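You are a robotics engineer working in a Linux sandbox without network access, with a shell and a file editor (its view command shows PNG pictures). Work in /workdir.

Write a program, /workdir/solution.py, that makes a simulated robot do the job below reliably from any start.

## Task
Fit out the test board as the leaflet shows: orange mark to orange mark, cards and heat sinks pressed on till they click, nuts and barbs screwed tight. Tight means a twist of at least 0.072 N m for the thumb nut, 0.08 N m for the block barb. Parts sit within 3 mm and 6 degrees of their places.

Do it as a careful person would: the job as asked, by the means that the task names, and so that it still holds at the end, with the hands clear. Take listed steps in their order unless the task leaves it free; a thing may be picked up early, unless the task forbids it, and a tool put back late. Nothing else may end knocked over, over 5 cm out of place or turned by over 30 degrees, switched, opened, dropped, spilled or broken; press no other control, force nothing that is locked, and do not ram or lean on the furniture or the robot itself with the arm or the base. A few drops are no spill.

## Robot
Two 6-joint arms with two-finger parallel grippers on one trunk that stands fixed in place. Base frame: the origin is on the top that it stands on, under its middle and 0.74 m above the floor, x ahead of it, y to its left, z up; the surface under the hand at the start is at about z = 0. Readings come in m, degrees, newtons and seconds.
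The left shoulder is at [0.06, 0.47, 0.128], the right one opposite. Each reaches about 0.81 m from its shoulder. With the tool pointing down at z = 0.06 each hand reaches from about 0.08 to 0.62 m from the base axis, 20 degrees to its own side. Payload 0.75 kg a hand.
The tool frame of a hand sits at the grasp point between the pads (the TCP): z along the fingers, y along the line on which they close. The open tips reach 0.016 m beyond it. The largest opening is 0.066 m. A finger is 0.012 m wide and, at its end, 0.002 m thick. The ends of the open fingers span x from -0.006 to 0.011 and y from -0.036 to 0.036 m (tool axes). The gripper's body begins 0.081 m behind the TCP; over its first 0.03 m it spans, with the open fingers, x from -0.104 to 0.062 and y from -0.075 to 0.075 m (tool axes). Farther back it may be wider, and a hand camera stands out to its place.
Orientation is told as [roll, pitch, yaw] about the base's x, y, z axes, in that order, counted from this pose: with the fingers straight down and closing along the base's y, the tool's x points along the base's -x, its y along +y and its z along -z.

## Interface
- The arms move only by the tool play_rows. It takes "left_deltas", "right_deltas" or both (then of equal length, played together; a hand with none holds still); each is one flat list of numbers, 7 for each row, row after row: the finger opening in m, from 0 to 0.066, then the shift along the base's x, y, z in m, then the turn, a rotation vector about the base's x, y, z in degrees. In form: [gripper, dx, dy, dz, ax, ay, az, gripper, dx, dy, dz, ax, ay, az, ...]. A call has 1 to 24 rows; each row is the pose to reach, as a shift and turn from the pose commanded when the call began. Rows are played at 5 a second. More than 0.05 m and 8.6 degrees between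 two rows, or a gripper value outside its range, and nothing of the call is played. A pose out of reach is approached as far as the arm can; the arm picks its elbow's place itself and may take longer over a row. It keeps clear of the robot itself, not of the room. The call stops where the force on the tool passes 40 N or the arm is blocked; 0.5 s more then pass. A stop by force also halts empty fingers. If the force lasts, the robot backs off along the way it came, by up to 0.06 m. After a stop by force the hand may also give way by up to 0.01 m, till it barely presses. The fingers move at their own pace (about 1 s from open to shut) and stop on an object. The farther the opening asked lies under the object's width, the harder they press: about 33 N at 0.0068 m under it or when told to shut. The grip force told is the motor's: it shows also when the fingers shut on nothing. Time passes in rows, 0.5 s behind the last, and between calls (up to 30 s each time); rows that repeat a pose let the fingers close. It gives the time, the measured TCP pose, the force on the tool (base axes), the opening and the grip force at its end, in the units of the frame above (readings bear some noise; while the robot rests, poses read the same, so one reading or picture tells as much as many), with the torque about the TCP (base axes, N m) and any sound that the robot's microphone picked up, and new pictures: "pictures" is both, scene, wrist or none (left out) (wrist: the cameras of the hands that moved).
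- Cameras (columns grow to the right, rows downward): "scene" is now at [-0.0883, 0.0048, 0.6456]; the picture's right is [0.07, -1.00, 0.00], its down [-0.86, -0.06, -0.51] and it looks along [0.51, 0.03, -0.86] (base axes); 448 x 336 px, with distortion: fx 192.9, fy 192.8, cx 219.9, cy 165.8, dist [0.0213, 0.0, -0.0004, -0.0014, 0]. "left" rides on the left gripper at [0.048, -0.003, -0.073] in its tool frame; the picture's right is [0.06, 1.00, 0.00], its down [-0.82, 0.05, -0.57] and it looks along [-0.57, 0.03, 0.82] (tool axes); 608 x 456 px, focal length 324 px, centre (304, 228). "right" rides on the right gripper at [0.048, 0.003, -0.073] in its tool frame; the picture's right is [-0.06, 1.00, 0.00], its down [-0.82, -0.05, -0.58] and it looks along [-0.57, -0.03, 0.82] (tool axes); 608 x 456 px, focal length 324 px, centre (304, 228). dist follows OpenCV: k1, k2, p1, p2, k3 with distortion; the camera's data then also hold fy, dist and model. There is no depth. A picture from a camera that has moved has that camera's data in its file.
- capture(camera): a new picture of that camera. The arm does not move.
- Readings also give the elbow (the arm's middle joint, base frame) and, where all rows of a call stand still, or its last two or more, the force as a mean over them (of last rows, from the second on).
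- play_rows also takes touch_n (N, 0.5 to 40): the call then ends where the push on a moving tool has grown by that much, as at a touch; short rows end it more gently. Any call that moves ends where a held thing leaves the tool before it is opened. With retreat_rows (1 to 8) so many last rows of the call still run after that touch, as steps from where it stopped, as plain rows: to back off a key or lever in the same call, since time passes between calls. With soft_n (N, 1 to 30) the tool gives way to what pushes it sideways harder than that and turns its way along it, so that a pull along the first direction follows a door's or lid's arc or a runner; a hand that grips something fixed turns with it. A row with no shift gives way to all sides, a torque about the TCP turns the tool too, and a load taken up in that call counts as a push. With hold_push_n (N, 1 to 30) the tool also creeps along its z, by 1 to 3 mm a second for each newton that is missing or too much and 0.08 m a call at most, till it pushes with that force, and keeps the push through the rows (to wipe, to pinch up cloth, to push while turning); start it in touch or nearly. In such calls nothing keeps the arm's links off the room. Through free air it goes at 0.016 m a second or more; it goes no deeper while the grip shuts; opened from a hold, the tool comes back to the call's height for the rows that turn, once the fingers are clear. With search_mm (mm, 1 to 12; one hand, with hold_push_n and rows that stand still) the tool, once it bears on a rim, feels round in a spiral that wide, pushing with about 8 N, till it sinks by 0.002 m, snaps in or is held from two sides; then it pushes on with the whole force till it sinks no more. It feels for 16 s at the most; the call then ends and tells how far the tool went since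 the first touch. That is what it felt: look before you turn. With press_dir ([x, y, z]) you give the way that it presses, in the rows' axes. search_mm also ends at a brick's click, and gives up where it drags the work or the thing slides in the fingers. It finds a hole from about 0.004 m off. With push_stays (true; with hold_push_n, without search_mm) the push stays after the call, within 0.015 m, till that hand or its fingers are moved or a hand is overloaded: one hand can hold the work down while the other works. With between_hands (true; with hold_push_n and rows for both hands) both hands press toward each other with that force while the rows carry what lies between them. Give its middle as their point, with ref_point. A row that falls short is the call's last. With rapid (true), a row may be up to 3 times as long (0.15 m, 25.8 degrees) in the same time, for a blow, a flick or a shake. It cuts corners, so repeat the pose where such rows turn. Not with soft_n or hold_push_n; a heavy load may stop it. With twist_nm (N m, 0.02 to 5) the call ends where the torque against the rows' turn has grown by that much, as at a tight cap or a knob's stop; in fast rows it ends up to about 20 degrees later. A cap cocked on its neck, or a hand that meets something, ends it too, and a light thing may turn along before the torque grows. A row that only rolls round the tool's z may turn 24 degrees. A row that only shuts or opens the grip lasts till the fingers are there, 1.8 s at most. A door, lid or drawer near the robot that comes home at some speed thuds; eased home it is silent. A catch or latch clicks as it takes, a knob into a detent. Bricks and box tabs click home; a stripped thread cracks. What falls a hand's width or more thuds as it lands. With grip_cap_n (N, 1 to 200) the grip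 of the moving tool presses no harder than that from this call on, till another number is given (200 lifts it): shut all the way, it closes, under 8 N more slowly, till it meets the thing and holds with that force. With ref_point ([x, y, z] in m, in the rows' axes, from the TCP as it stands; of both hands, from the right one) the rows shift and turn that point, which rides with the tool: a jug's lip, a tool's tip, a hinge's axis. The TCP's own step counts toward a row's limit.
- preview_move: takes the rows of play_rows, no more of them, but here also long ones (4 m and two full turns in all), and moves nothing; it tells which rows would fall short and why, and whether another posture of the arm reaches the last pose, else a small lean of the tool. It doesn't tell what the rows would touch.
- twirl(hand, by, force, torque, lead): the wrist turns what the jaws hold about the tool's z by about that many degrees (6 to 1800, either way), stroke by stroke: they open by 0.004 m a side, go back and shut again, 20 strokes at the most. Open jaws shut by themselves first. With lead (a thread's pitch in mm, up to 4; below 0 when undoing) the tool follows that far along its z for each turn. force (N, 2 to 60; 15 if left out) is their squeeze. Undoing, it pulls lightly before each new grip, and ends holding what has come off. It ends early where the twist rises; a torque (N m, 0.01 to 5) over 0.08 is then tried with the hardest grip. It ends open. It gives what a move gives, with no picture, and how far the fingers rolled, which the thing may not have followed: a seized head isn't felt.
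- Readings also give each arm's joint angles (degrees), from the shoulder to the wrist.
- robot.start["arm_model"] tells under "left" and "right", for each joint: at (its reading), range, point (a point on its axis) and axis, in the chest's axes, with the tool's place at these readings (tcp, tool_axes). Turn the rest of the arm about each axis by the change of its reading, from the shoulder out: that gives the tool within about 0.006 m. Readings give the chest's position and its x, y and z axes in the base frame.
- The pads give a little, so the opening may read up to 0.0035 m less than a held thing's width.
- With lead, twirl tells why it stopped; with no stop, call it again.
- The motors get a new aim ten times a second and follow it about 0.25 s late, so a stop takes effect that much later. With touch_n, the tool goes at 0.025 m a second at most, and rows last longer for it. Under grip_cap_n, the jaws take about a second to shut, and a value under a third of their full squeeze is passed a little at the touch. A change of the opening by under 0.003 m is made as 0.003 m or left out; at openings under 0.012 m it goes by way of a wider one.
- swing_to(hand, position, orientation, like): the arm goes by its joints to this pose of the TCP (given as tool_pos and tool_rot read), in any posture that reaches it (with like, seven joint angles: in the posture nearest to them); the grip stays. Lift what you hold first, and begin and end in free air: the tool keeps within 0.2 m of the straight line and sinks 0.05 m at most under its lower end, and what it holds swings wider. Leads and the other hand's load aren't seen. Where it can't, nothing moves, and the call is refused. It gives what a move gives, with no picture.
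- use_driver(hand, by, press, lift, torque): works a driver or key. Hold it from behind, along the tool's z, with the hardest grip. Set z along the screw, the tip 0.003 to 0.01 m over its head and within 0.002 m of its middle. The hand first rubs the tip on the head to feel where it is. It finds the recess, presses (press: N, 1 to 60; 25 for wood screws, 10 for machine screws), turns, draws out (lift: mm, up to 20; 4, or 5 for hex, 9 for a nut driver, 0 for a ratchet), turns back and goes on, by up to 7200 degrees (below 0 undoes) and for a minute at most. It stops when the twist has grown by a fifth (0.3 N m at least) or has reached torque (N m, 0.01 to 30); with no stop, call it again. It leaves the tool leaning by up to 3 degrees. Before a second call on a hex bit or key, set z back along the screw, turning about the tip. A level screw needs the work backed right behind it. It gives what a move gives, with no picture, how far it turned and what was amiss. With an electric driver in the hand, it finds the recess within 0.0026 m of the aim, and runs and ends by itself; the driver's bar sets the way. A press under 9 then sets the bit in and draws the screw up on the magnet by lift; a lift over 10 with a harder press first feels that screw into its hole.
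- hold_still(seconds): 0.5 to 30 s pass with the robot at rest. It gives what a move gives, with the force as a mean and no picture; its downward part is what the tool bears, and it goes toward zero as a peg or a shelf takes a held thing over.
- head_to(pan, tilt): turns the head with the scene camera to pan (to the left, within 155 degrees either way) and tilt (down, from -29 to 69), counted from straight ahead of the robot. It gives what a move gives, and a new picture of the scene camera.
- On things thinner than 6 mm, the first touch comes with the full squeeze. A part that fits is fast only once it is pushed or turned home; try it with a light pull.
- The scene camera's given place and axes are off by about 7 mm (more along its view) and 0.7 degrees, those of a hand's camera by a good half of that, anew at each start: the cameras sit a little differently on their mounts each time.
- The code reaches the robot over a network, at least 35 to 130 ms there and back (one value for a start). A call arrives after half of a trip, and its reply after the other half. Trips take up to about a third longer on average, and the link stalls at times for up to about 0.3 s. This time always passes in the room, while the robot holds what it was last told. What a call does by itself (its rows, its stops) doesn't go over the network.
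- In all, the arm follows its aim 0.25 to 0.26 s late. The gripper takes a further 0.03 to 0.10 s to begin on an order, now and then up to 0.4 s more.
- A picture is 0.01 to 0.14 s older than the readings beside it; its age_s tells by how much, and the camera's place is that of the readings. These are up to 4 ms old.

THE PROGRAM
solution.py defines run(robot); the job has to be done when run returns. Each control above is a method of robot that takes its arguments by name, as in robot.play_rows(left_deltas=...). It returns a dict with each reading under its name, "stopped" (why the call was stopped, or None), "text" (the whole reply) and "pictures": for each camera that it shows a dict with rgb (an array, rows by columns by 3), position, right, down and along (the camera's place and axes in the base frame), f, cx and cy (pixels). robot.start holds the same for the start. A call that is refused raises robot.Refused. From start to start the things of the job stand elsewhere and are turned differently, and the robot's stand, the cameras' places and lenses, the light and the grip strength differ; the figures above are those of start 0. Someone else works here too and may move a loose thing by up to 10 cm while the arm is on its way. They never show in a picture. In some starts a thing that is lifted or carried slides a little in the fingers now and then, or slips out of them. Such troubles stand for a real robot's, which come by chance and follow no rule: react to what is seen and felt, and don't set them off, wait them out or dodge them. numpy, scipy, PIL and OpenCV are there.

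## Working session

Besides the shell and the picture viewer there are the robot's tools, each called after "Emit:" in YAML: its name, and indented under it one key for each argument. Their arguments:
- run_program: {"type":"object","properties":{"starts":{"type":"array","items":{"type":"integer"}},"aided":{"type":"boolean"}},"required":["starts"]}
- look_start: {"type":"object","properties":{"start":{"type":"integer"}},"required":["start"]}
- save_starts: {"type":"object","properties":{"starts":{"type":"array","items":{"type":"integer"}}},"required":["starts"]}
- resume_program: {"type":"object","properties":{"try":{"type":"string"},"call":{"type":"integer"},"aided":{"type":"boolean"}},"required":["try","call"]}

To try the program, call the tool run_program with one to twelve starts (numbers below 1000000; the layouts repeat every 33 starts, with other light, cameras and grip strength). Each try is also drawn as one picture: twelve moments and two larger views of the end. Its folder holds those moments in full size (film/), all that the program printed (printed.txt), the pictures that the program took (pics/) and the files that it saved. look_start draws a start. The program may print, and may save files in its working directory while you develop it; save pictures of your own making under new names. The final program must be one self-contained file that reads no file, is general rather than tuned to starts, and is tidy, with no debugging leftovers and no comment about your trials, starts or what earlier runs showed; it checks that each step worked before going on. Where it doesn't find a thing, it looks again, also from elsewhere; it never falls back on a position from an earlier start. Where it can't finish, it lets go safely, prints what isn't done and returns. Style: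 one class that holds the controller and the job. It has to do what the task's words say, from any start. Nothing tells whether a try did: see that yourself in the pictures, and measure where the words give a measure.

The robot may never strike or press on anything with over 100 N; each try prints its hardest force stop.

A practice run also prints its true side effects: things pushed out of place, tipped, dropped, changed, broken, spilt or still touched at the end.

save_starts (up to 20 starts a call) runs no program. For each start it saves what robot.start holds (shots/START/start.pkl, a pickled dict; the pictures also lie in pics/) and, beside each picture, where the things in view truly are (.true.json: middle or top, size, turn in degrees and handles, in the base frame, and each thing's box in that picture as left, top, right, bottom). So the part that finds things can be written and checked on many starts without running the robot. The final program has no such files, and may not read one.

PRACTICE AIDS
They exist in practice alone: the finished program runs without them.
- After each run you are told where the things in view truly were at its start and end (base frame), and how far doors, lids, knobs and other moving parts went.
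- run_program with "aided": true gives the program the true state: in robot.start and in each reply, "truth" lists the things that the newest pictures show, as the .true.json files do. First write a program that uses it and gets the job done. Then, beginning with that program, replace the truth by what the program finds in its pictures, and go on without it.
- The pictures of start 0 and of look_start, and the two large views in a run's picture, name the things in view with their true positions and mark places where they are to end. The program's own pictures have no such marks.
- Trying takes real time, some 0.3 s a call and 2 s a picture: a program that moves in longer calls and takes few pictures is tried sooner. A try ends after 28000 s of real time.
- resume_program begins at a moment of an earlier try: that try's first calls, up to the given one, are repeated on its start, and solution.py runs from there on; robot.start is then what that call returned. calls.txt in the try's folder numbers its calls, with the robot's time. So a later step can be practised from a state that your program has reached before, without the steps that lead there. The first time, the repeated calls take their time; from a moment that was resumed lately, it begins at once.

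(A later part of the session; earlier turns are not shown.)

```bash
cd /workdir && cat src/30_camera.py src/35_fit.py src/40_search.py
```

```text
# ------------------------------------------------------------------------------------ pictures

def project(view, points):
    """Pixels and depths of world points (... x 3)."""
    local = (points - view.pose[:3, 3]) @ view.pose[:3, :3]
    return local[..., :2] / np.maximum(local[..., 2:], 1.0) * view.f + view.centre, local[..., 2]


def on_level(view, pixels, height):
    """Where the rays through the pixels meet the level plane at that height."""
    flat = (np.asarray(pixels, float) - view.centre) / view.f
    rays = flat @ view.pose[:3, :2].T + view.pose[:3, 2]
    return view.pose[:3, 3] + rays * ((height - view.pose[2, 3]) / np.minimum(rays[..., 2:], -1e-3))


def from_above(view, image, corner, shape, cell, height):
    """The image laid on a level plane: rows run along x and columns along y, from the corner."""
    plane = np.array([[0, cell, corner[0]], [cell, 0, corner[1]], [0, 0, height]], float)
    plane[:, 2] -= view.pose[:3, 3]
    lens = np.array([[view.f, 0, view.centre[0]], [0, view.f, view.centre[1]], [0, 0, 1]])
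    return cv2.warpPerspective(image, lens @ view.pose[:3, :3].T @ plane, (shape[1], shape[0]),
                               flags=cv2.INTER_LINEAR | cv2.WARP_INVERSE_MAP)


def is_green(rgb):
    rgb = rgb.astype(np.float32)
    return (rgb[..., 1] > 1.1 * rgb[..., 0]) & (rgb[..., 1] > 1.04 * rgb[..., 2]) & (rgb[..., 1] > 25)


def bright_pads(view, slack):
    """Small bright spots on green ground, as points on the board's plane."""
    cell, corner = 0.4, np.array([-90.0, -130.0]) - slack
    shape = ((np.array([240, 260]) + 2 * slack) / cell).astype(int)
    flat = from_above(view, view.rgb, corner, shape, cell, BOARD_TOP)
    red = flat[..., 0].astype(np.float32)
    sharp, around = cv2.GaussianBlur(red, (0, 0), 2) + 12, cv2.medianBlur(flat[::4, ::4].copy(), 5)
    spot = np.log(sharp / (cv2.GaussianBlur(red, (0, 0), 6) + 12))
    ground = is_green(around)
    ground &= around[..., 1] > 0.55 * np.median(np.r_[around[ground, 1], 0])
    i, j = np.nonzero(((spot == cv2.dilate(spot, np.ones((5, 5)))) & (spot > 0.05))[1:-1, 1:-1])
    i, j = i + 1, j + 1
    i, j = np.array([i, j])[:, ground[i // 4, j // 4] & (sharp[i, j] > 1.2 * (around[i // 4, j // 4, 0] + 12.0))]
    di, dj = (spot[i + 1, j] - spot[i - 1, j]) / 2, (spot[i, j + 1] - spot[i, j - 1]) / 2
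    ii, jj = spot[i + 1, j] + spot[i - 1, j] - 2 * spot[i, j], spot[i, j + 1] + spot[i, j - 1] - 2 * spot[i, j]
    ij = (spot[i + 1, j + 1] + spot[i - 1, j - 1] - spot[i + 1, j - 1] - spot[i - 1, j + 1]) / 4
    det = np.maximum(ii * jj - ij * ij, 1e-12)
    peaks = np.c_[i - (jj * di - ij * dj) / det, j - (ii * dj - ij * di) / det]
    return peaks[det > 0.12 * (ii + jj) ** 2] * cell + corner


def match_pads(spots, slack):
    """Lays the spots on the board's pads by the turn, scale and shift that most of them vote for."""
    if slack > 15:
        middle = spots[np.argmax((length(spots[:, None] - spots) < 45).sum(1))]
        trials = grid(np.arange(-10, 10.1, 1.25) * DEG, np.arange(0.86, 1.15, 0.02))
    else:
        middle, trials = np.median(spots, 0), grid([0], [1])
    near = np.argsort(length(spots - middle))[:45 if slack > 15 else 120]
    best, bins = (0, None), int(2 * slack) + 1
    for angle, scale in trials:
        moved = middle + scale * (spots - middle) @ about(Z, angle)[:2, :2].T
        votes = np.round((PADS[:, None] - moved[near]).reshape(-1, 2) + slack).astype(int)
        votes = votes[((votes >= 0) & (votes < bins)).all(1)]
        count = np.bincount(votes[:, 0] * bins + votes[:, 1], minlength=bins ** 2).reshape(bins, bins)
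        count = cv2.GaussianBlur(count.astype(np.float32), (3, 3), 0.8)
        if count.max() > best[0]:
            best = count.max(), moved + np.unravel_index(count.argmax(), count.shape) - slack
    return best[1], near


def pixel_slopes(view, points, pivot):
    """How the pixels of world points move when the points shift, and turn about the pivot (n x 2 x 6)."""
    pixels, depth = project(view, points)
    flat = (pixels - view.centre) / view.f
    shift = (view.pose[:3, :2].T - flat[..., None] * view.pose[:3, 2]) * (view.f / depth)[:, None, None]
    return np.concatenate([shift, np.cross((points - pivot)[:, None], shift)], -1)


def locate_by_pads(view, slack):
    """The camera's frame and its covariance from the pads that it sees, or None.

    slack: how far (mm) the pads may lie from where the view's present frame expects them."""
    spots = bright_pads(view, slack)
    if len(spots) < 14:
        return None
    pixels = project(view, np.c_[spots, np.full(len(spots), BOARD_TOP)])[0]
    laid, near = match_pads(spots, slack)
    if laid is None:
        return None
    trial, tree = Record(**vars(view)), cKDTree(PADS)
    leeway = np.diag(np.r_[[slack] * 3, [slack / 300] * 3] ** -2.0)
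    for k, limit in enumerate((1.4, 1.4, 1.4, 1.0, 0.8, 0.6)):
        distance, index = tree.query(laid)
        used = distance < limit
        if k == 0:
            used &= np.isin(np.arange(len(spots)), near)
        if used.sum() < 10:
            return None
        points = np.c_[PADS[index[used]], np.full(used.sum(), BOARD_TOP)]
        for _ in range(3):
            miss = pixels[used] - project(trial, points)[0]
            slope = -pixel_slopes(trial, points, trial.pose[:3, 3])
            weight = 1 / 0.25 ** 2 / (1 + (length(miss) / (0.4 + np.median(length(miss)))) ** 2)
            normal = np.einsum('n,nai,naj->ij', weight, slope, slope) + leeway
            right = np.einsum('n,nai,na->i', weight, slope, miss) + leeway @ gap(view.pose, trial.pose)
            trial.pose = nudged(trial.pose, np.linalg.solve(normal, right))
        laid = on_level(trial, pixels, BOARD_TOP)[:, :2]
    if used.sum() < 11 + 0.2 * len(spots):
        return None
    return trial.pose, np.linalg.inv(normal)


# ------------------------------------------------------------------------------------ fitting models to pictures

def tone_of(view):
    """The picture, slightly smoothed. Also notes its grain."""
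    if not hasattr(view, 'tone'):
        view.tone = cv2.GaussianBlur(view.rgb, (0, 0), 0.7)
        steps = np.diff(view.tone[:160:2, ::4].astype(float), axis=0)
        view.grain = float(np.mean(np.sort(length(steps), None)[:steps.size // 5])) / 2 + 0.1
    return view.tone


def edge_strength(view, slope, brightness):
    """From 0 to 1: how sure a slope of the tone is an edge, in shade as in light."""
    slope = np.maximum(slope - 0.7 * view.grain, 0)
    return slope / (slope + 1.5 * view.grain + 0.015 * (brightness + 25))


def unhidden(view, points, blockers):
    pixels, depth = project(view, points)
    clear = (depth > 20) & ((pixels > 3) & (pixels < np.array(view.rgb.shape[1::-1]) - 4)).all(1)
    for model, T in blockers:
        back = invert(T)
        clear[clear] = ~hidden_by(model, (back @ view.pose)[:3, 3], carry(back, points[clear]))
    return clear


def edges_in_view(model, T, view, blockers=()):
    """The model's visible edge points: places, pixels, normals in the picture, and lengths in pixels."""
    edges = model.edges
    sight = unit((invert(T) @ view.pose)[:3, 3] - edges[:, :3])
    left, right = (sight * edges[:, 6:9]).sum(1), (sight * edges[:, 9:12]).sum(1)
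    edges = edges[np.where(edges[:, 12] > 0, left * right < 0, np.maximum(left, right) > 0.12)]
    edges = edges[unhidden(view, carry(T, edges[:, :3]), [(model, T), *blockers])]
    points = carry(T, edges[:, :3])
    pixels = project(view, points)[0]
    along = project(view, points + (edges[:, 3:6] * edges[:, 13:]) @ T[:3, :3].T)[0] - pixels
    return points, pixels, unit(along)[:, ::-1] * (1, -1), length(along)


def edge_profiles(view, pixels, normals, reach):
    """The edges that cross each point's normal within reach: offsets and strengths from 0 to 1."""
    offsets = np.arange(-reach - 2, reach + 3, dtype=float)
    spots = (pixels[:, None, None] + offsets[:, None, None] * normals[:, None, None]
             + np.array([-1.0, 0, 1])[:, None] * (normals[:, ::-1] * (1, -1))[:, None, None]).astype(np.float32)
    tone = cv2.remap(tone_of(view), spots.reshape(len(pixels), -1, 2), None, cv2.INTER_LINEAR,
                     borderMode=cv2.BORDER_REPLICATE).reshape(len(pixels), -1, 3, 3).astype(np.float32)
    across = length((tone[:, 2:] - tone[:, :-2]).mean(2)) / 2
    sideways = length(tone[:, 1:-1, 2] - tone[:, 1:-1, 0])[:, 1:-1] / 2
    before, here, after = across[:, :-2], across[:, 1:-1], across[:, 2:]
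    peak = (here > before) & (here >= after)
    fine = np.where(peak, (after - before) / np.maximum(4 * here - 2 * before - 2 * after, 1e-9), 0)
    return offsets[2:-2] + fine, peak * edge_strength(view, here - 0.8 * sideways, tone[:, 2:-2, 1, 1])


def fit_edges(sights, T, doubt, prior=None, reaches=(4, 2, 2)):
    """Lays a model's edges on those in the pictures.

    sights: (model, view, blockers) for each picture; doubt: the covariance of the prior frame.
    Gives the frame, its covariance and the share of the edges that the pictures bear out."""
    prior, stiffness = T if prior is None else prior, np.linalg.inv(doubt)
    normal, share = stiffness, 0.0
    for reach in reaches:
        rows = []
        for model, view, blockers in sights:
            points, pixels, normals, sizes = edges_in_view(model, T, view, blockers)
            if len(points):
                slopes = np.einsum('na,nai->ni', normals, pixel_slopes(view, points, T[:3, 3]))
                rows.append((slopes, sizes, *edge_profiles(view, pixels, normals, reach)))
        if not rows:
            return T, doubt, 0.0
        slopes, sizes, offsets, strengths = (np.concatenate(column) for column in zip(*rows))
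        step, pull, each = np.zeros(6), gap(prior, T), np.arange(len(slopes))
        for width in np.geomspace(0.55 * reach, 0.6, 5):
            misses = offsets - (slopes @ step)[:, None]
            votes = strengths * np.exp(-0.5 * (misses / width) ** 2)
            best = votes.argmax(1)
            weight = votes[each, best] * strengths[each, best] * sizes / 8 / 0.4 ** 2
            normal = stiffness + slopes.T @ (weight[:, None] * slopes)
            step = np.linalg.solve(normal, stiffness @ pull + slopes.T @ (weight * offsets[each, best]))
        T, share = nudged(T, step), sizes @ votes[each, best] / sizes.sum()
    return T, np.linalg.inv(normal), share


def doubt_of(shift, degrees):
    """A covariance from the spreads along and about the three axes."""
    return np.diag(np.r_[np.broadcast_to(shift, 3), np.broadcast_to(degrees, 3) * DEG] ** 2)


# ------------------------------------------------------------------------------------ searching pictures for models

EXPLAINED, COVERED = 254, 255
CELL, LEVELS = 3, np.arange(3, 70, 8)


def colour_names(rgb):
    """Each pixel's place in COLOURS, with the light's cast taken out."""
    logs = np.log(cv2.GaussianBlur(rgb, (0, 0), 0.8) + np.float32(6))
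    red, blue, bright = logs[..., 0] - logs[..., 1], logs[..., 2] - logs[..., 1], logs.max(-1)
    pale = (np.abs(red) < 0.12) & (np.abs(blue + 0.03) < 0.18) & (bright > 4.4)
    if pale.mean() > 0.05:
        red, blue = red - np.median(red[pale]), blue - np.median(blue[pale])
    rules = {'blue': (blue > 0.13) & (red < -0.18), 'green': (red < -0.14) & (blue < 0.08),
             'red': (red > 0.4) & (blue > -0.25), 'orange': (red > 0.34) & (blue < -0.25), 'gold': blue < -0.26,
             'dark': bright < 4.3, 'grey': (np.abs(red) < 0.14) & (np.abs(blue + 0.04) < 0.24)}
    return np.select(list(rules.values()), [COLOURS.index(name) for name in rules]).astype(np.uint8)


def outline_mask(view, bodies, rim=3):
    """The pixels that the bodies cover, and a rim around them."""
    mask = np.zeros(view.rgb.shape[:2], np.uint8)
    for model, T in bodies:
        for piece in model.pieces:
            corners = carry(T, piece.corners)
            depth = project(view, corners)[1]
            front = depth > 12
            share = ((depth[front, None] - 12) / (depth[front, None] - depth[~front]))[..., None]
            cut = (1 - share) * corners[front, None] + share * corners[~front]
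            if front.any():
                pixels = project(view, np.vstack([corners[front], cut.reshape(-1, 3)]))[0]
                cv2.fillConvexPoly(mask, cv2.convexHull(pixels.round().astype(np.int32)), 1)
    return cv2.dilate(mask, np.ones((2 * rim + 1, 2 * rim + 1), np.uint8)) > 0


def prepare(view):
    """Adds the maps that a search reads: the edges' doubled directions at two scales, and the colours."""
    if hasattr(view, 'fields'):
        return
    tone = tone_of(view).astype(np.float32)
    across, down = cv2.Sobel(tone, -1, 1, 0, scale=1 / 8), cv2.Sobel(tone, -1, 0, 1, scale=1 / 8)
    add = lambda image: cv2.transform(image, np.ones((1, 3)))
    doubled = np.dstack([add(across * across - down * down), add(2 * across * down)])
    size = cv2.magnitude(doubled[..., 0], doubled[..., 1]) + 1e-6
    covered = outline_mask(view, view.blockers)
    covered[[0, -1]] = covered[:, [0, -1]] = True
    strength = edge_strength(view, np.sqrt(size), tone[..., 1]) ** 2 * ~covered
    edges = np.dstack([doubled * (strength / size)[..., None], strength])
    view.fields = []
    for blur in (float(np.clip(550 / view.pose[2, 3], 2, 4)), 1.0):
        spread = cv2.GaussianBlur(edges, (0, 0), blur)
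        view.fields.append((127 * spread[..., :2] / (spread[..., 2:] + 0.16 / blur)).astype(np.int8).reshape(-1, 2))
    edgy = np.uint8(length(spread[..., :2]) > 0.15)
    edges = view.fields[1].reshape(*edgy.shape, 2) * edgy[..., None] / np.float32(127)
    spread = cv2.GaussianBlur(np.dstack([edges, length(edges)]), (0, 0), 5)
    view.edgy = cv2.dilate(255 * edgy, np.ones((7, 7), np.uint8))
    view.knotty = np.uint8(np.clip(850 * (spread[..., 2] - length(spread[..., :2])), 0, 255))
    view.colours = np.where(covered, COVERED, colour_names(view.rgb)).astype(np.uint8)


def masked(view, bodies, lined=(), rim=3):
    """A copy of the view in which a search passes over the bodies, and over the edges of the lined ones."""
    prepare(view)
    lines = np.zeros(view.rgb.shape[:2], np.uint8)
    for model, T in lined:
        columns, rows = edges_in_view(model, T, view)[1].round().astype(int).T
        lines[rows, columns] = 1
    covered = outline_mask(view, bodies, rim) | (cv2.dilate(lines, np.ones((7, 7), np.uint8)) > 0)
    return Record(**{**vars(view), 'colours': np.maximum(view.colours, covered * np.uint8(EXPLAINED))})


def pixel_index(view, flat):
    """Where the rays (x / z and y / z in the camera's frame) fall in the flattened picture."""
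    rows, columns = view.rgb.shape[:2]
    u, v = flat[0] * view.f + np.float32(view.centre[0] + 0.5), flat[1] * view.f + np.float32(view.centre[1] + 0.5)
    return np.clip(v, 0, rows - 1).astype(np.int32) * columns + np.clip(u, 0, columns - 1).astype(np.int32)


def aspect_of(sight):
    polar, azimuth = np.arccos(0.9999 * sight[..., 2]), np.arctan2(sight[..., 1], sight[..., 0])
    return (polar * 8 / np.pi).astype(int) * 16 + (azimuth * 7.999 / np.pi + 8).astype(int)


def aspects_of(model):
    """For 8 x 16 directions of sight: some of the model's visible edge points and of its coloured spots."""
    if not hasattr(model, 'aspects'):
        random, edges, skin = np.random.default_rng(0), model.edges, model.skin[model.skin[:, 6] > 0]
        edges, skin, lines, spots = random.permutation(edges)[:1200], random.permutation(skin)[:300], [], []
        for polar, azimuth in (grid(range(8), range(-8, 8)) + 0.5) * np.pi / 8:
            sight = np.array([np.sin(polar) * np.cos(azimuth), np.sin(polar) * np.sin(azimuth), np.cos(polar)])
            left, right = edges[:, 6:9] @ sight, edges[:, 9:12] @ sight
            seen = edges[np.where(edges[:, 12] > 0, left * right < 0, np.maximum(left, right) > 0.12)][:300]
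            seen = seen[~hidden_by(model, 2000 * sight, seen[:, :3])] if len(seen) else edges
            share = np.cumsum(seen[:, 13] * length(np.cross(seen[:, 3:6], sight)))
            lines.append(seen[np.searchsorted(share, (np.arange(56) + 0.5) / 56 * share[-1]), :6])
            seen = skin[skin[:, 3:6] @ sight > 0.25]
            seen = seen[~hidden_by(model, 2000 * sight, seen[:, :3])] if len(seen) else skin
            spots.append(np.resize(seen[:, [0, 1, 2, 6]], (24, 4)))
        model.aspects = np.float32(lines).transpose(0, 2, 1).copy(), np.float32(spots).transpose(0, 2, 1).copy()
    return model.aspects


def likeness(model, poses, views, fine):
    """How well the pictures bear out the model at each pose, by its edges and by its colours (each up to 1)."""
    lines, spots = aspects_of(model)
    sums, poses, size = np.zeros((4, len(poses))), np.float32(poses), length(model.corners).max()
    for view in views:
        back = np.float32(invert(view.pose))
        place = carry(back, poses[:, :3, 3])
        ahead = np.flatnonzero((np.abs(place[:, :2]) < place[:, 2:] * (0.94, 0.7) + size).all(1)
                               & (length(place) < 480 + size))
        if not len(ahead):
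            continue
        prepare(view)
        axes, place = back[:3, :3] @ poses[ahead, :3, :3], place[ahead, :, None]
        aspect = aspect_of(unit(-(place * axes).sum(1)))
        weight = np.minimum(200 / length(place[..., 0]), 1.3) ** 2
        x, y, z = (axes @ lines[aspect, :3] + place).transpose(1, 0, 2)
        dx, dy, dz = (axes @ lines[aspect, 3:]).transpose(1, 0, 2)
        x, y = x / np.maximum(z, 1), y / np.maximum(z, 1)
        dx, dy, index = dx - x * dz, dy - y * dz, pixel_index(view, (x, y))
        field = view.fields[fine].take(index, 0)
        behind = view.colours.take(index)
        shown = behind < EXPLAINED
        doubled = np.array([dy * dy - dx * dx, -2 * dx * dy]) * (shown / (dx * dx + dy * dy + np.float32(1e-6)))
        match = (field[..., 0] * doubled[0] + field[..., 1] * doubled[1]) / 127
        one_sided = ((match - (match.sum(1) / (shown.sum(1) + 1e-6))[:, None]) * doubled).mean(2)
        x, y, z = (axes @ spots[aspect, :3] + place).transpose(1, 0, 2)
        names = view.colours.take(pixel_index(view, (x / np.maximum(z, 1), y / np.maximum(z, 1))))
        sums[:, ahead] += weight * [match.mean(1) - 0.7 * np.hypot(*one_sided),
                                    shown.mean(1) + 0.15 * (behind == EXPLAINED).mean(1),
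                                    (names == spots[aspect, 3]).mean(1), (names < EXPLAINED).mean(1)]
    return sums[0] / (sums[1] + 0.3), sums[2] / (sums[3] + 0.3)


def distinct(kind, poses, values, count):
    """The best of the poses that differ from each other, three at most in one place."""
    chosen = []
    while len(chosen) < count and len(values) and values.max() > 0:
        best = poses[np.argmax(values)]
        chosen.append(best)
        away, axes = length(poses[:, :3, 3] - best[:3, 3]), np.einsum('nij,ij->nj', poses[:, :3, :3], best[:3, :3])
        heading = (1, axes[:, 0], np.abs(axes[:, 0]))[kind.folds]
        crowded = sum(length(pose[:3, 3] - best[:3, 3]) < 14 for pose in chosen) >= 3
        values = np.where((away < 7) & (axes[:, 2] > 0.85) & (heading > 0.85) | (away < 14) & crowded, 0, values)
    return np.reshape(chosen, (-1, 4, 4))


def climb(score, poses, spread, random, rounds=6):
    """Improves each of the poses by random steps of falling size. Gives the poses and their scores, best first."""
    for k in range(rounds):
        steps = random.normal(size=(len(poses), 60, 6)) * spread * 0.72 ** k * random.uniform(0.2, 1, (len(poses), 60, 1))
        steps[:, 0] = 0
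        trials = nudged(poses[:, None], steps)
        values = score(trials.reshape(-1, 4, 4), int(k >= rounds // 2)).reshape(len(poses), -1)
        poses = trials[np.arange(len(poses)), values.argmax(1)]
    order = np.argsort(-values.max(1))
    return poses[order], values.max(1)[order]


def volume_of(views, name, region, levels):
    """The mean of one of the pictures' maps, from 0 to 1, in the cells of the region at each of the levels."""
    shape = tuple((np.ptp(region, axis=0) // CELL).astype(int))
    cells, sums = region[0] + CELL * grid(*map(range, shape)), np.zeros((len(levels), *shape, 2), np.float32)
    for view in views:
        rays = np.c_[cells, np.zeros(len(cells))] - view.pose[:3, 3]
        near = ((length(rays) < 480) & (rays @ view.pose[:3, 2] > 60)).reshape(*shape, 1)
        image = np.dstack([getattr(view, name), np.full_like(view.colours, 255)]) * (view.colours < EXPLAINED)[..., None]
        for level, height in zip(sums, levels[levels < view.pose[2, 3] - 20]):
            level += near * from_above(view, image, region[0], shape, CELL, height)
    return sums[..., 0] / (sums[..., 1] + 100)


def knots_in(views, region):
    """The places where edges of all directions meet, as on a small part, and how strongly; strongest first."""
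    knots = cv2.GaussianBlur(volume_of(views, 'knotty', region, np.array([10, 16, 26])).max(0), (0, 0), 1.3)
    cells = np.argwhere((knots == cv2.dilate(knots, np.ones((7, 7)))) & (knots > 0.25))
    order = np.argsort(-knots[tuple(cells.T)])
    return region[0] + CELL * cells[order], knots[tuple(cells[order].T)]


def orientations(kind):
    """The ways in which a part may lie, each as a list of its turns about the vertical."""
    for rest in [*kind.rests, *kind.leans]:
        folds = kind.folds if abs(rest[2, 2]) > 0.9 else 1
        turns = (round(2 * np.pi * kind.radius / 6) + 8) // folds if folds else 1
        yield about(Z, np.arange(turns) * 2 * np.pi / turns / max(folds, 1)) @ rest


def dropped(kind, poses, ground):
    """The poses, raised or lowered till the part rests on the ground."""
    poses, points = poses.copy(), np.float32(kind.outline[::len(kind.outline) // 60 + 1])
    for part in np.array_split(poses, len(poses) // 4000 + 1):
        places = carry(np.float32(part), points)
        part[:, 2, 3] += (height_at(ground, places) - places[..., 2]).max(1)
    return poses


def poses_around(kind, place):
    steps = grid(*[np.arange(-12.5, 13, 2.5)] * 2, [0])
    spots = frame(np.r_[place, 0] + steps[length(steps) < 0.75 * kind.radius])
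    return (spots[:, None] @ np.vstack(list(orientations(kind)))).reshape(-1, 4, 4)


def poses_on_edges(kind, views, region, most=20000):
    """The poses in the region at which the part's upper edges lie best on edges in the pictures."""
    reach, found = int(kind.radius / CELL) + 2, []
    volume = volume_of(views, 'edgy', region + CELL * reach * np.array([[-1], [1]]), LEVELS)
    rows, columns = np.array(volume.shape[1:]) - 2 * reach
    cells = np.c_[region[0] + CELL * grid(range(rows), range(columns)), np.zeros(rows * columns)]
    for turns in orientations(kind):
        points = aspects_of(kind.model)[0][aspect_of(turns[0, 2, :3]), :3, ::2].T
        for T in turns:
            places = carry(T, points) - carry(T, kind.model.corners)[:, 2].min() * Z
            steps = np.c_[np.clip(places[:, 2] // 8, 0, len(LEVELS) - 1), places[:, :2] / CELL + reach + 0.5]
            share = sum(volume[k, i:i + rows, j:j + columns] for k, i, j in steps.astype(int)).ravel() / len(steps)
            best = np.flatnonzero(share > 0.45)
            best = best[np.argsort(-share[best])[:4 * most // len(turns)]]
            found.append((frame(cells[best]) @ T, share[best]))
    poses, shares = (np.concatenate(column) for column in zip(*found))
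    return poses[np.argsort(-shares)[:most]]
```

```bash
cd /workdir && cat src/60_robot.py
```

```text
# ------------------------------------------------------------------------------------ the job

STAND_OFF, LIFT = 35.0, 40.0
PLAY = (5.0, 11.0)  # By how much the fingers open beyond a part's width: where it is tight, and elsewhere.
STOP_COST = 3.0


class Setback(Exception):
    """A step did not work out; the text says how."""


class Job:
    """The controller of both arms and the job that they do."""

    def __init__(self, robot):
        self.robot, self.reply = robot, robot.start
        self.random = np.random.default_rng(0)
        self.arms = [Record(name=name, shoulder=frame(place), errors=np.zeros(23), doubt=np.diag(ARM_SPREAD ** 2),
                            sightings=[], lag=np.zeros(6), opening=66.0, load=None, stray=np.zeros(6))
                     for name, place in SHOULDERS.items()]
        self.base, self.parts, self.leaflet = np.eye(4), [], None
        self.fixed, self.maps, self.blanks = None, {}, []
        self.read(robot.start)

    # -------------------------------------------------------------------------- readings and rows

    def call(self, control, **arguments):
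        self.reply = getattr(self.robot, control)(**arguments)
        self.read(self.reply)
        return self.reply

    def read(self, reply):
        for arm in self.arms:
            if f'{arm.name}_tool_pos' in reply:
                axes = Rotation.from_euler('xyz', reply[f'{arm.name}_tool_rot'], degrees=True).as_matrix()
                place = 1000 * np.array(reply[f'{arm.name}_tool_pos']) - SHOULDERS[arm.name]
                arm.q = inverse(frame(place, axes) @ DOWN)
                arm.width = 1000 * reply[f'{arm.name}_grip_width']
                arm.squeeze = reply[f'{arm.name}_gripper_force']
                arm.force = np.array(reply[f'{arm.name}_force'])

    def tool(self, arm):
        return true_tool(arm, arm.q)

    def play(self, arm, rows, opening=None, **options):
        """Plays rows of joint readings to reach. Each joint is led by the dead band of its friction."""
        arm.opening = arm.opening if opening is None else float(np.clip(opening, 0, 66))
        start, lag, anchor, aims = arm.q, arm.lag, arm.q, []
        led = np.zeros(6, bool)
        for q in rows:
            moving = np.abs(q - anchor) > 0.04 * DEG
            lag, anchor = np.where(moving, np.sign(q - anchor) * DEAD_BAND, lag), np.where(moving, q, anchor)
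            led |= moving
            aims.append(q + lag)
        steps = gap(forward(np.array(aims)), forward(start + arm.lag))
        deltas = np.c_[np.full(len(aims), arm.opening / 1000), steps[:, :3] / 1000, steps[:, 3:] / DEG]
        reply = self.call('play_rows', **{f'{arm.name}_deltas': deltas.ravel().tolist()}, pictures='none', **options)
        short = bool(reply['stopped']) or 'out of reach' in reply['text']
        arm.lag = np.where(led, lag, np.clip(lag + start - arm.q, -DEAD_BAND, DEAD_BAND))
        if short or 'hold_push_n' in options:
            arm.lag = np.zeros(6)
        return not short

    def follow(self, arm, way, speed=60.0, opening=None, rest=0, **options):
        """Moves along a way of joint readings at up to speed mm a row, easing off at its end."""
        way = np.vstack([arm.q, way])
        tools = forward(way)
        steps = gap(tools[1:], tools[:-1])
        cost = np.maximum(length(steps[:, :3]) / speed, length(steps[:, 3:]) / (min(speed / 3.5, 19) * DEG))
        clock = np.r_[0, np.cumsum(cost + 1e-9)]
        times = np.linspace(0, clock[-1], int(np.ceil(clock[-1] + 0.3)) + 1)[1:]
        if clock[-1] * speed > 40:
            times = np.r_[times[:-1] * (1 - 0.2 / len(times)), clock[-1] - 0.2 * times[0], clock[-1]]
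        rows = np.stack([np.interp(np.r_[times, [clock[-1]] * rest], clock, joint) for joint in way.T], -1)
        if speed > 20:
            options['rapid'] = True
        return all(self.play(arm, part, opening, **options) for part in np.array_split(rows, -(-len(rows) // 24)))

    def straight_way(self, arm, start, goal):
        step = gap(goal, start)
        count = int(max(length(step[:3]) / 6, length(step[3:]) / (4 * DEG))) + 2
        return joints_for(arm, nudged(start, np.linspace(0, 1, count)[1:, None] * step))

    def arc_way(self, start, goal):
        a, b = to_cylinder(start), to_cylinder(goal)
        count = int(np.max(np.abs(b - a) / (1.5 * DEG, 12, 12, 4 * DEG, 4 * DEG, 6 * DEG))) + 2
        return from_cylinder(np.linspace(a, b, count)[1:])

    def slide(self, arm, goal, speed=20.0, **options):
        """Takes the tool straight to the goal."""
        return self.follow(arm, self.straight_way(arm, self.tool(arm), goal), speed, **options)

    def settle(self, arm, goal, within=0.3, tries=4):
        """Corrects the tool's place till it is that near to the goal, at the tips and 60 mm around them."""
        goal = nudged(goal, -arm.stray)
        for _ in range(tries):
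            miss = gap(goal @ frame(TIP * Z), self.tool(arm) @ frame(TIP * Z))
            if length(miss[:2]) < within and abs(miss[2]) < 2 * within and 60 * length(miss[3:]) < 2 * within:
                break
            self.slide(arm, goal, 8, rest=1)

    def set_fingers(self, arm, opening, **options):
        return self.play(arm, [arm.q], opening, **options)

    # -------------------------------------------------------------------------- room to move

    def furnish(self, floor=0, slack=0):
        """Maps what stands fixed. floor: the height of what may lie unseen; slack: the doubt in the arms' places."""
        self.fixed, self.maps = np.zeros(MAP_SHAPE, np.int16), {}
        for model, T in self.furniture():
            heap(self.fixed, model, T)
        self.fixed = cv2.dilate(np.maximum(self.fixed, 10 * floor), np.ones((2 * slack + 1,) * 2, np.uint8)) + 10 * slack

    def furniture(self):
        return [(BOARD, UPRIGHT), (STORES, UPRIGHT), (ROOM, UPRIGHT), (MAST, self.base),
                *[(ARM_FOOT, arm.shoulder) for arm in self.arms],
                (LEAFLET_ROOM, UPRIGHT) if self.leaflet is None else (LEAFLET, self.leaflet)]

    def resting(self, ignored=None):
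        return [(part.kind.model, part.pose) for part in self.parts
                if part is not ignored and all(part is not arm.load for arm in self.arms)]

    def heights(self, ignored=None):
        """The height maps, one for each margin, of all that stands fixed and of the parts at rest."""
        bodies = self.resting(ignored)
        key = b''.join(T.tobytes() for _, T in bodies)
        if key not in self.maps:
            heights = self.fixed.copy()
            for model, T in bodies:
                heap(heights, model, T)
            self.maps = dict([*self.maps.items()][-1:] + [(key, with_margins(heights))])
        return self.maps[key]

    def other(self, arm):
        return self.arms[arm is self.arms[0]]

    def free_arms(self):
        return [arm for arm in self.arms if arm.load is None]

    def bodies(self, arm, q=None, opening=None):
        upper, fore, tool = true_links(arm, arm.q if q is None else q)
        return hand_bodies(tool, arm.width if opening is None else opening) + [(FORE, fore), (UPPER, upper)]

    def is_free(self, arm, q, level=0, opening=None, ignored=None, alone=False):
        """Whether the arm is in range and clear at each row of q, by the margin of that level at least.

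        From level 1 on, what the hand holds counts too. alone: as if the other arm were not there."""
        free = within_range(arm, q)
        points, least = hand_points(arm.width if opening is None else opening)
        if arm.load is not None and arm.load is not ignored:
            held = carry(arm.grip, arm.load.kind.outline)
            points, least = np.vstack([points, held]), np.r_[least, np.full(len(held), -1)]
        maps, count, other = self.heights(ignored), len(points), self.other(arm)
        neighbours = self.bodies(other)
        if other.load is not None and other.load is not ignored:
            neighbours.append((other.load.kind.model, self.tool(other) @ other.grip))
        for rows in np.array_split(np.flatnonzero(free), free.sum() // 600 + 1) if free.any() else ():
            upper, fore, tool = np.float32(true_links(arm, q[rows]))
            wanted = np.broadcast_to(level, len(q))[rows, None]
            places = np.hstack([carry(T, np.float32(own))
                                for T, own in ((tool, points), (fore, FORE_POINTS), (upper, UPPER_POINTS))])
            levels = np.hstack([np.maximum(wanted, least), np.tile(np.clip(wanted, 2, 3), places.shape[1] - count)])
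            hit = 10 * places[..., 2] < maps.take(levels * maps[0].size + cell_of(places))
            hit[:, :count] &= (wanted > 0) | (least >= 0)
            hit[:, :count] |= ((places[:, :count, :2] - np.float32(arm.shoulder[:2, 3])) ** 2).sum(-1) < 80 ** 2
            clear = ~hit.any(1)
            if not alone:
                clear[clear] = ~touching(places[clear], np.take(MARGINS, np.maximum(levels[clear], 2)), neighbours).any(1)
            free[rows] = clear
        return free

    def route(self, arm, goal, tries=120):
        """A clear way of joint readings to the goal, or None. The margins grow with the distance from its ends."""
        ends = np.array([to_cylinder(arm.q), to_cylinder(goal)])
        tools = true_tool(arm, np.array([arm.q, goal]))
        for k in range(tries):
            size = min(k / 40, 1) * self.random.uniform(0.3, 1)
            bends = ends + size * (self.random.normal(size=(2, 6)) * (0.25, 70, 50, 0.2, 0.2, 0.5) + (0, -30, 170, 0, 0, 0))
            bends[:, 3:5] += size * self.random.random() * ((0, np.pi) - ends[:, 3:5])
            bends[:, 1] = np.minimum(bends[:, 1], np.sqrt(np.maximum(600 ** 2 - bends[:, 2] ** 2, 0)))
            stops = [arm.q, *(from_cylinder(bends) if k else []), goal]
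            way = np.vstack([self.arc_way(a, b) for a, b in zip(stops, stops[1:])])
            marks = carry(true_tool(arm, way), HAND_MARKS)[:, None] - carry(tools, HAND_MARKS)
            away = length(marks).mean(-1)
            level = np.minimum(np.digitize(away.min(1), (12, 28, 55, 100)), 4 - 3 * k // tries)
            excused = (away[:, 0] < 8) | ((away[:, 0] < 40) & ~within_range(arm, way) & within_range(arm, way, -3 * DEG))
            if (self.is_free(arm, way, level) | excused).all():
                return way
        return None

    def travel(self, arm, goal, **options):
        """Goes to the joint readings by a clear way; the other arm makes room if it has to."""
        other = self.other(arm)
        if other.load is None and length(true_tool(arm, goal)[:2, 3] - self.tool(other)[:2, 3]) < 380:
            self.park(other)
        way, arm.stray = self.route(arm, goal), np.zeros(6)
        if way is None and other.load is None and self.park(other):
            way = self.route(arm, goal)
        if way is None:
            raise Setback(f'no clear way for the {arm.name} arm')
        if not self.follow(arm, way, 50 if arm.load is None else 36, **options) and self.reply['stopped']:
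            raise Setback(self.reply['stopped'])

    def parking(self, arm, outward):
        side = 1 if arm.name == 'left' else -1
        return from_cylinder(np.array([side * outward * DEG, 230, 300, 0, np.pi, 0]))

    def park(self, arm):
        """Takes the arm out of the other's way. Tells whether it moved."""
        places = np.array([self.parking(arm, outward) for outward in (25, 15, 5, -5)])
        if np.abs(places - arm.q).max(1).min() < 5 * DEG and self.is_free(arm, arm.q[None], 3)[0]:
            return False
        for goal in places[self.is_free(arm, places, 3)]:
            way = self.route(arm, goal)
            if way is not None:
                return self.follow(arm, way, 50)
        return False

    # -------------------------------------------------------------------------- pictures and calibration

    def shoot(self, camera):
        picture = self.call('capture', camera=camera)['pictures'][camera]
        pose = facing(picture['along'], picture['down'], 1000 * np.array(picture['position']))
        return Record(rgb=np.ascontiguousarray(picture['rgb'], np.uint8), pose=pose, f=picture['f'],
                      centre=np.array([picture['cx'], picture['cy']]) - 0.5)

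    def look(self, arm):
        """A picture of the hand's camera. Where it shows the board, the arm's model learns from it."""
        view = self.shoot(arm.name)
        view.arm, view.width, view.cover = arm, arm.width, self.bodies(self.other(arm))
        view.q = inverse(frame(-np.array(SHOULDERS[arm.name])) @ view.pose @ invert(MOUNTS[arm.name]))
        view.pose, slope = camera_model(arm, view.q)
        spread = np.sqrt(np.diag(slope @ arm.doubt @ slope.T))
        slack = float(np.clip(np.ceil(3 * (length(spread[:2]) + 250 * length(spread[3:]))), 7, 60))
        pixels, depth = project(view, np.c_[PADS, np.full(len(PADS), BOARD_TOP)])
        seen = ((pixels > 0) & (pixels < view.rgb.shape[1::-1])).all(1) & (depth > 0) & (depth < 380)
        view.fix, guess = None, view.pose
        for _ in range(0 if seen.sum() < 25 else 1 if slack < 12 else 7):
            view.fix = view.fix or locate_by_pads(view, slack)
            view.pose = nudged(guess, slope @ np.linalg.cholesky(arm.doubt) @ self.random.normal(size=23))
        if view.fix:
            arm.sightings.append((view.q, view.fix[0], np.linalg.inv(view.fix[1] + doubt_of(0.15, 0.03))))
            refit_arm(arm)
        self.place_view(view)
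        arm.stray = gap(view.tool, true_tool(arm, view.q))
        return view

    def place_view(self, view):
        """Sets where a picture was taken, by the arm's model and by the pads that it shows."""
        view.pose = camera_model(view.arm, view.q)[0]
        if view.fix:
            own, model = np.linalg.inv(view.fix[1]), np.linalg.inv(doubt_of(0.3, 0.06))
            view.pose = nudged(view.pose, np.linalg.solve(own + model, own @ gap(view.fix[0], view.pose)))
        view.tool = view.pose @ invert(mount_frame(view.arm))
        view.blockers = hand_bodies(view.tool, view.width)[:2] + self.bodies(view.arm, view.q)[3:] + view.cover
        return view

    def set_base(self, base):
        for arm in self.arms:
            shoulder = base @ frame(SHOULDERS[arm.name])
            if arm.sightings:
                arm.errors[10:13] -= gap(shoulder, arm.shoulder)[:3]
            arm.shoulder = shoulder
        self.base = base

    def find_board(self):
        """Sets the world frame roughly, by the green board in the scene camera's picture."""
        for arm in self.arms:
            self.follow(arm, self.arc_way(arm.q, self.parking(arm, 0)), 50)
        for pan in (0, 20, -20):
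            self.call('head_to', pan=pan, tilt=58)
            view = self.shoot('scene')
            top = from_above(view, view.rgb, (50, -350), (110, 190), 4, BOARD_TOP)
            green = cv2.morphologyEx(is_green(top).astype(np.uint8), cv2.MORPH_OPEN, np.ones((2, 2)))
            green = cv2.morphologyEx(green, cv2.MORPH_CLOSE, np.ones((7, 7)))
            share = cv2.blur(green.astype(np.float32), (61, 57), borderType=cv2.BORDER_CONSTANT)
            if share.max() > 0.35:
                middle = np.argwhere(share > 0.97 * share.max()).mean(0) * 4 + (50, -350)
                return self.set_base(frame((32 - middle[0], -middle[1], 0)))
        raise Setback('the board is not in sight')

    def camera_at(self, arm, spots, slant, distances, count, row=110):
        """Joint readings of random views that show the spots above the fingers, from up to that slant."""
        draw = self.random.uniform
        sight = unit(np.c_[draw(-slant, slant, (count, 2)), -np.ones(count)])
        eyes = facing(sight, about(Z, draw(-np.pi, np.pi, count))[:, :3, 1], spots - draw(*distances, (count, 1)) * sight)
        mount = mount_frame(arm)
        return joints_for(arm, eyes @ invert(facing(mount[:3, :3] @ (0, row - 228, 324), Y, mount[:3, 3])))

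    def visit(self, arm, q):
        """The picture from there, or None if no way leads there."""
        try:
            self.travel(arm, q, rest=1)
        except Setback:
            return None
        if arm.width < 64:
            self.set_fingers(arm, 66)
        return self.look(arm)

    def calibrate(self, arm):
        """Looks at the board from the places that tell most about the arm's errors. Gives the pictures."""
        spots = np.c_[self.random.uniform((-30, -80), (80, 80), (2500, 2)), np.full(2500, BOARD_TOP)]
        q = self.camera_at(arm, spots, 0.9, (215, 310), 2500, 120)
        q = q[within_range(arm, q, 4 * DEG) & self.is_free(arm, q, 2)][:150]
        slopes = np.array([camera_model(arm, row)[1] for row in q]) / np.r_[[0.3] * 3, [0.06 * DEG] * 3][:, None]
        views = []
        while len(arm.sightings) < 8:
            if len(views) > 20 or not len(q):
                raise Setback(f'the {arm.name} camera cannot make out the board')
            gain = np.linalg.slogdet(np.eye(6) + slopes @ arm.doubt @ slopes.transpose(0, 2, 1))[1]
            best = np.argmax(gain - 0.5 * np.abs(q - arm.q).max(1))
            views.append(self.visit(arm, q[best]))
            q, slopes = np.delete(q, best, 0), np.delete(slopes, best, 0)
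        self.set_base(frame(arm.errors[10:13] * (1, 1, 0)) @ self.base)
        self.park(arm)
        self.find_fingers(arm)
        return [view for view in views if view]

    def find_fingers(self, arm):
        """Learns where the camera sits on the hand, from the fingers' outlines at three openings."""
        mount, sights = mount_frame(arm), []
        for opening in (20, 42, 66):
            self.follow(arm, [arm.q], opening=opening, rest=3)
            view = self.shoot(arm.name)
            view.pose = mount
            sights += [(build(placed(frame(side * arm.width / 2 * Y), FINGER_LINES[side].pieces)), view, ())
                       for side in (-1, 1)]
        fits = [fit_edges(sights, frame(dz * Z), doubt_of((0.6, 0.6, 3), (0.2, 0.2, 1)), UPRIGHT, (6, 3, 2))
                for dz in (-4, 0, 4)]
        tool, doubt, share = max(fits, key=lambda fit: fit[2])
        lever = np.eye(6)
        lever[:3, 3:] = np.cross(np.eye(3), mount[:3, 3]).T
        if share > 0.25:
            weight = np.linalg.inv(lever @ (doubt + doubt_of(0.25, 0.25)) @ lever.T)
            arm.sightings.append((None, invert(tool) @ mount, weight))
            refit_arm(arm)
        return tool, share

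    def shown(self, view, spots, heights):
        """Which spots on the table a picture shows from near enough and past all that stands in the way."""
        rays = view.pose[:3, 3] - spots
        seen = (length(rays) < 430) & (rays[:, 2] > 0.62 * length(rays)) & (project(view, spots)[1] > 0)
        pixels = np.clip(project(view, spots)[0], 0, np.array(view.open.shape[::-1]) - 1).astype(int)
        seen &= view.open[pixels[:, 1], pixels[:, 0]]
        line = spots[seen] + rays[seen] * np.array([0.03, 0.06, 0.12, 0.2, 0.35, 0.6])[:, None, None]
        seen[seen] = (line[..., 2] > height_at(heights, line)).all(0)
        return seen

    def survey(self, views, region, times):
        """Adds pictures till all of the region has been seen that many times, as far as the arms get to see it."""
        heights, spots = self.ground(), grid(*[np.arange(low, high, 22) for low, high in region.T])
        spots = np.c_[spots, height_at(heights, spots) + 6]
        spots = spots[spots[:, 2] < 36]

        def tally(view):
            view.open = ~outline_mask(view, view.blockers, 10)
            view.open[:10] = view.open[380:] = view.open[:, :10] = view.open[:, -10:] = False
            return self.shown(view, spots, heights)

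        counts = sum(map(tally, views), np.zeros(len(spots)))
        for arm in sorted(self.free_arms(), key=lambda arm: not views or views[-1].arm is not arm):
            q = self.camera_at(arm, self.random.choice(spots, 2500), 0.45, (270, 330), 2500, 100)
            q = q[within_range(arm, q, 2 * DEG) & self.is_free(arm, q, 3, 66, alone=True)][:300]
            mount = mount_frame(arm)
            blank = Record(rgb=np.zeros((456, 608)), f=324.0, centre=np.array([304, 228]), pose=mount,
                           blockers=hand_bodies(UPRIGHT, 66)[:2])
            tally(blank)
            sights = np.array([self.shown(Record(**{**vars(blank), 'pose': pose}), spots, heights)
                               for pose in true_tool(arm, q) @ mount]).reshape(len(q), len(spots))
            own = length(spots - arm.shoulder[:3, 3]) < length(spots - self.other(arm).shoulder[:3, 3]) + 60
            while len(q):
                gains = sights @ (np.maximum(times - counts, 0) ** 2 * own) / times
                best = np.argmax(gains * (1 - 0.08 * np.abs(q - arm.q).max(1)))
                if gains[best] < 0.006 * len(spots) + 1:
                    break
                view, sights[best] = self.visit(arm, q[best]), False
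                if view:
                    views.append(view)
                    counts += tally(view)
```

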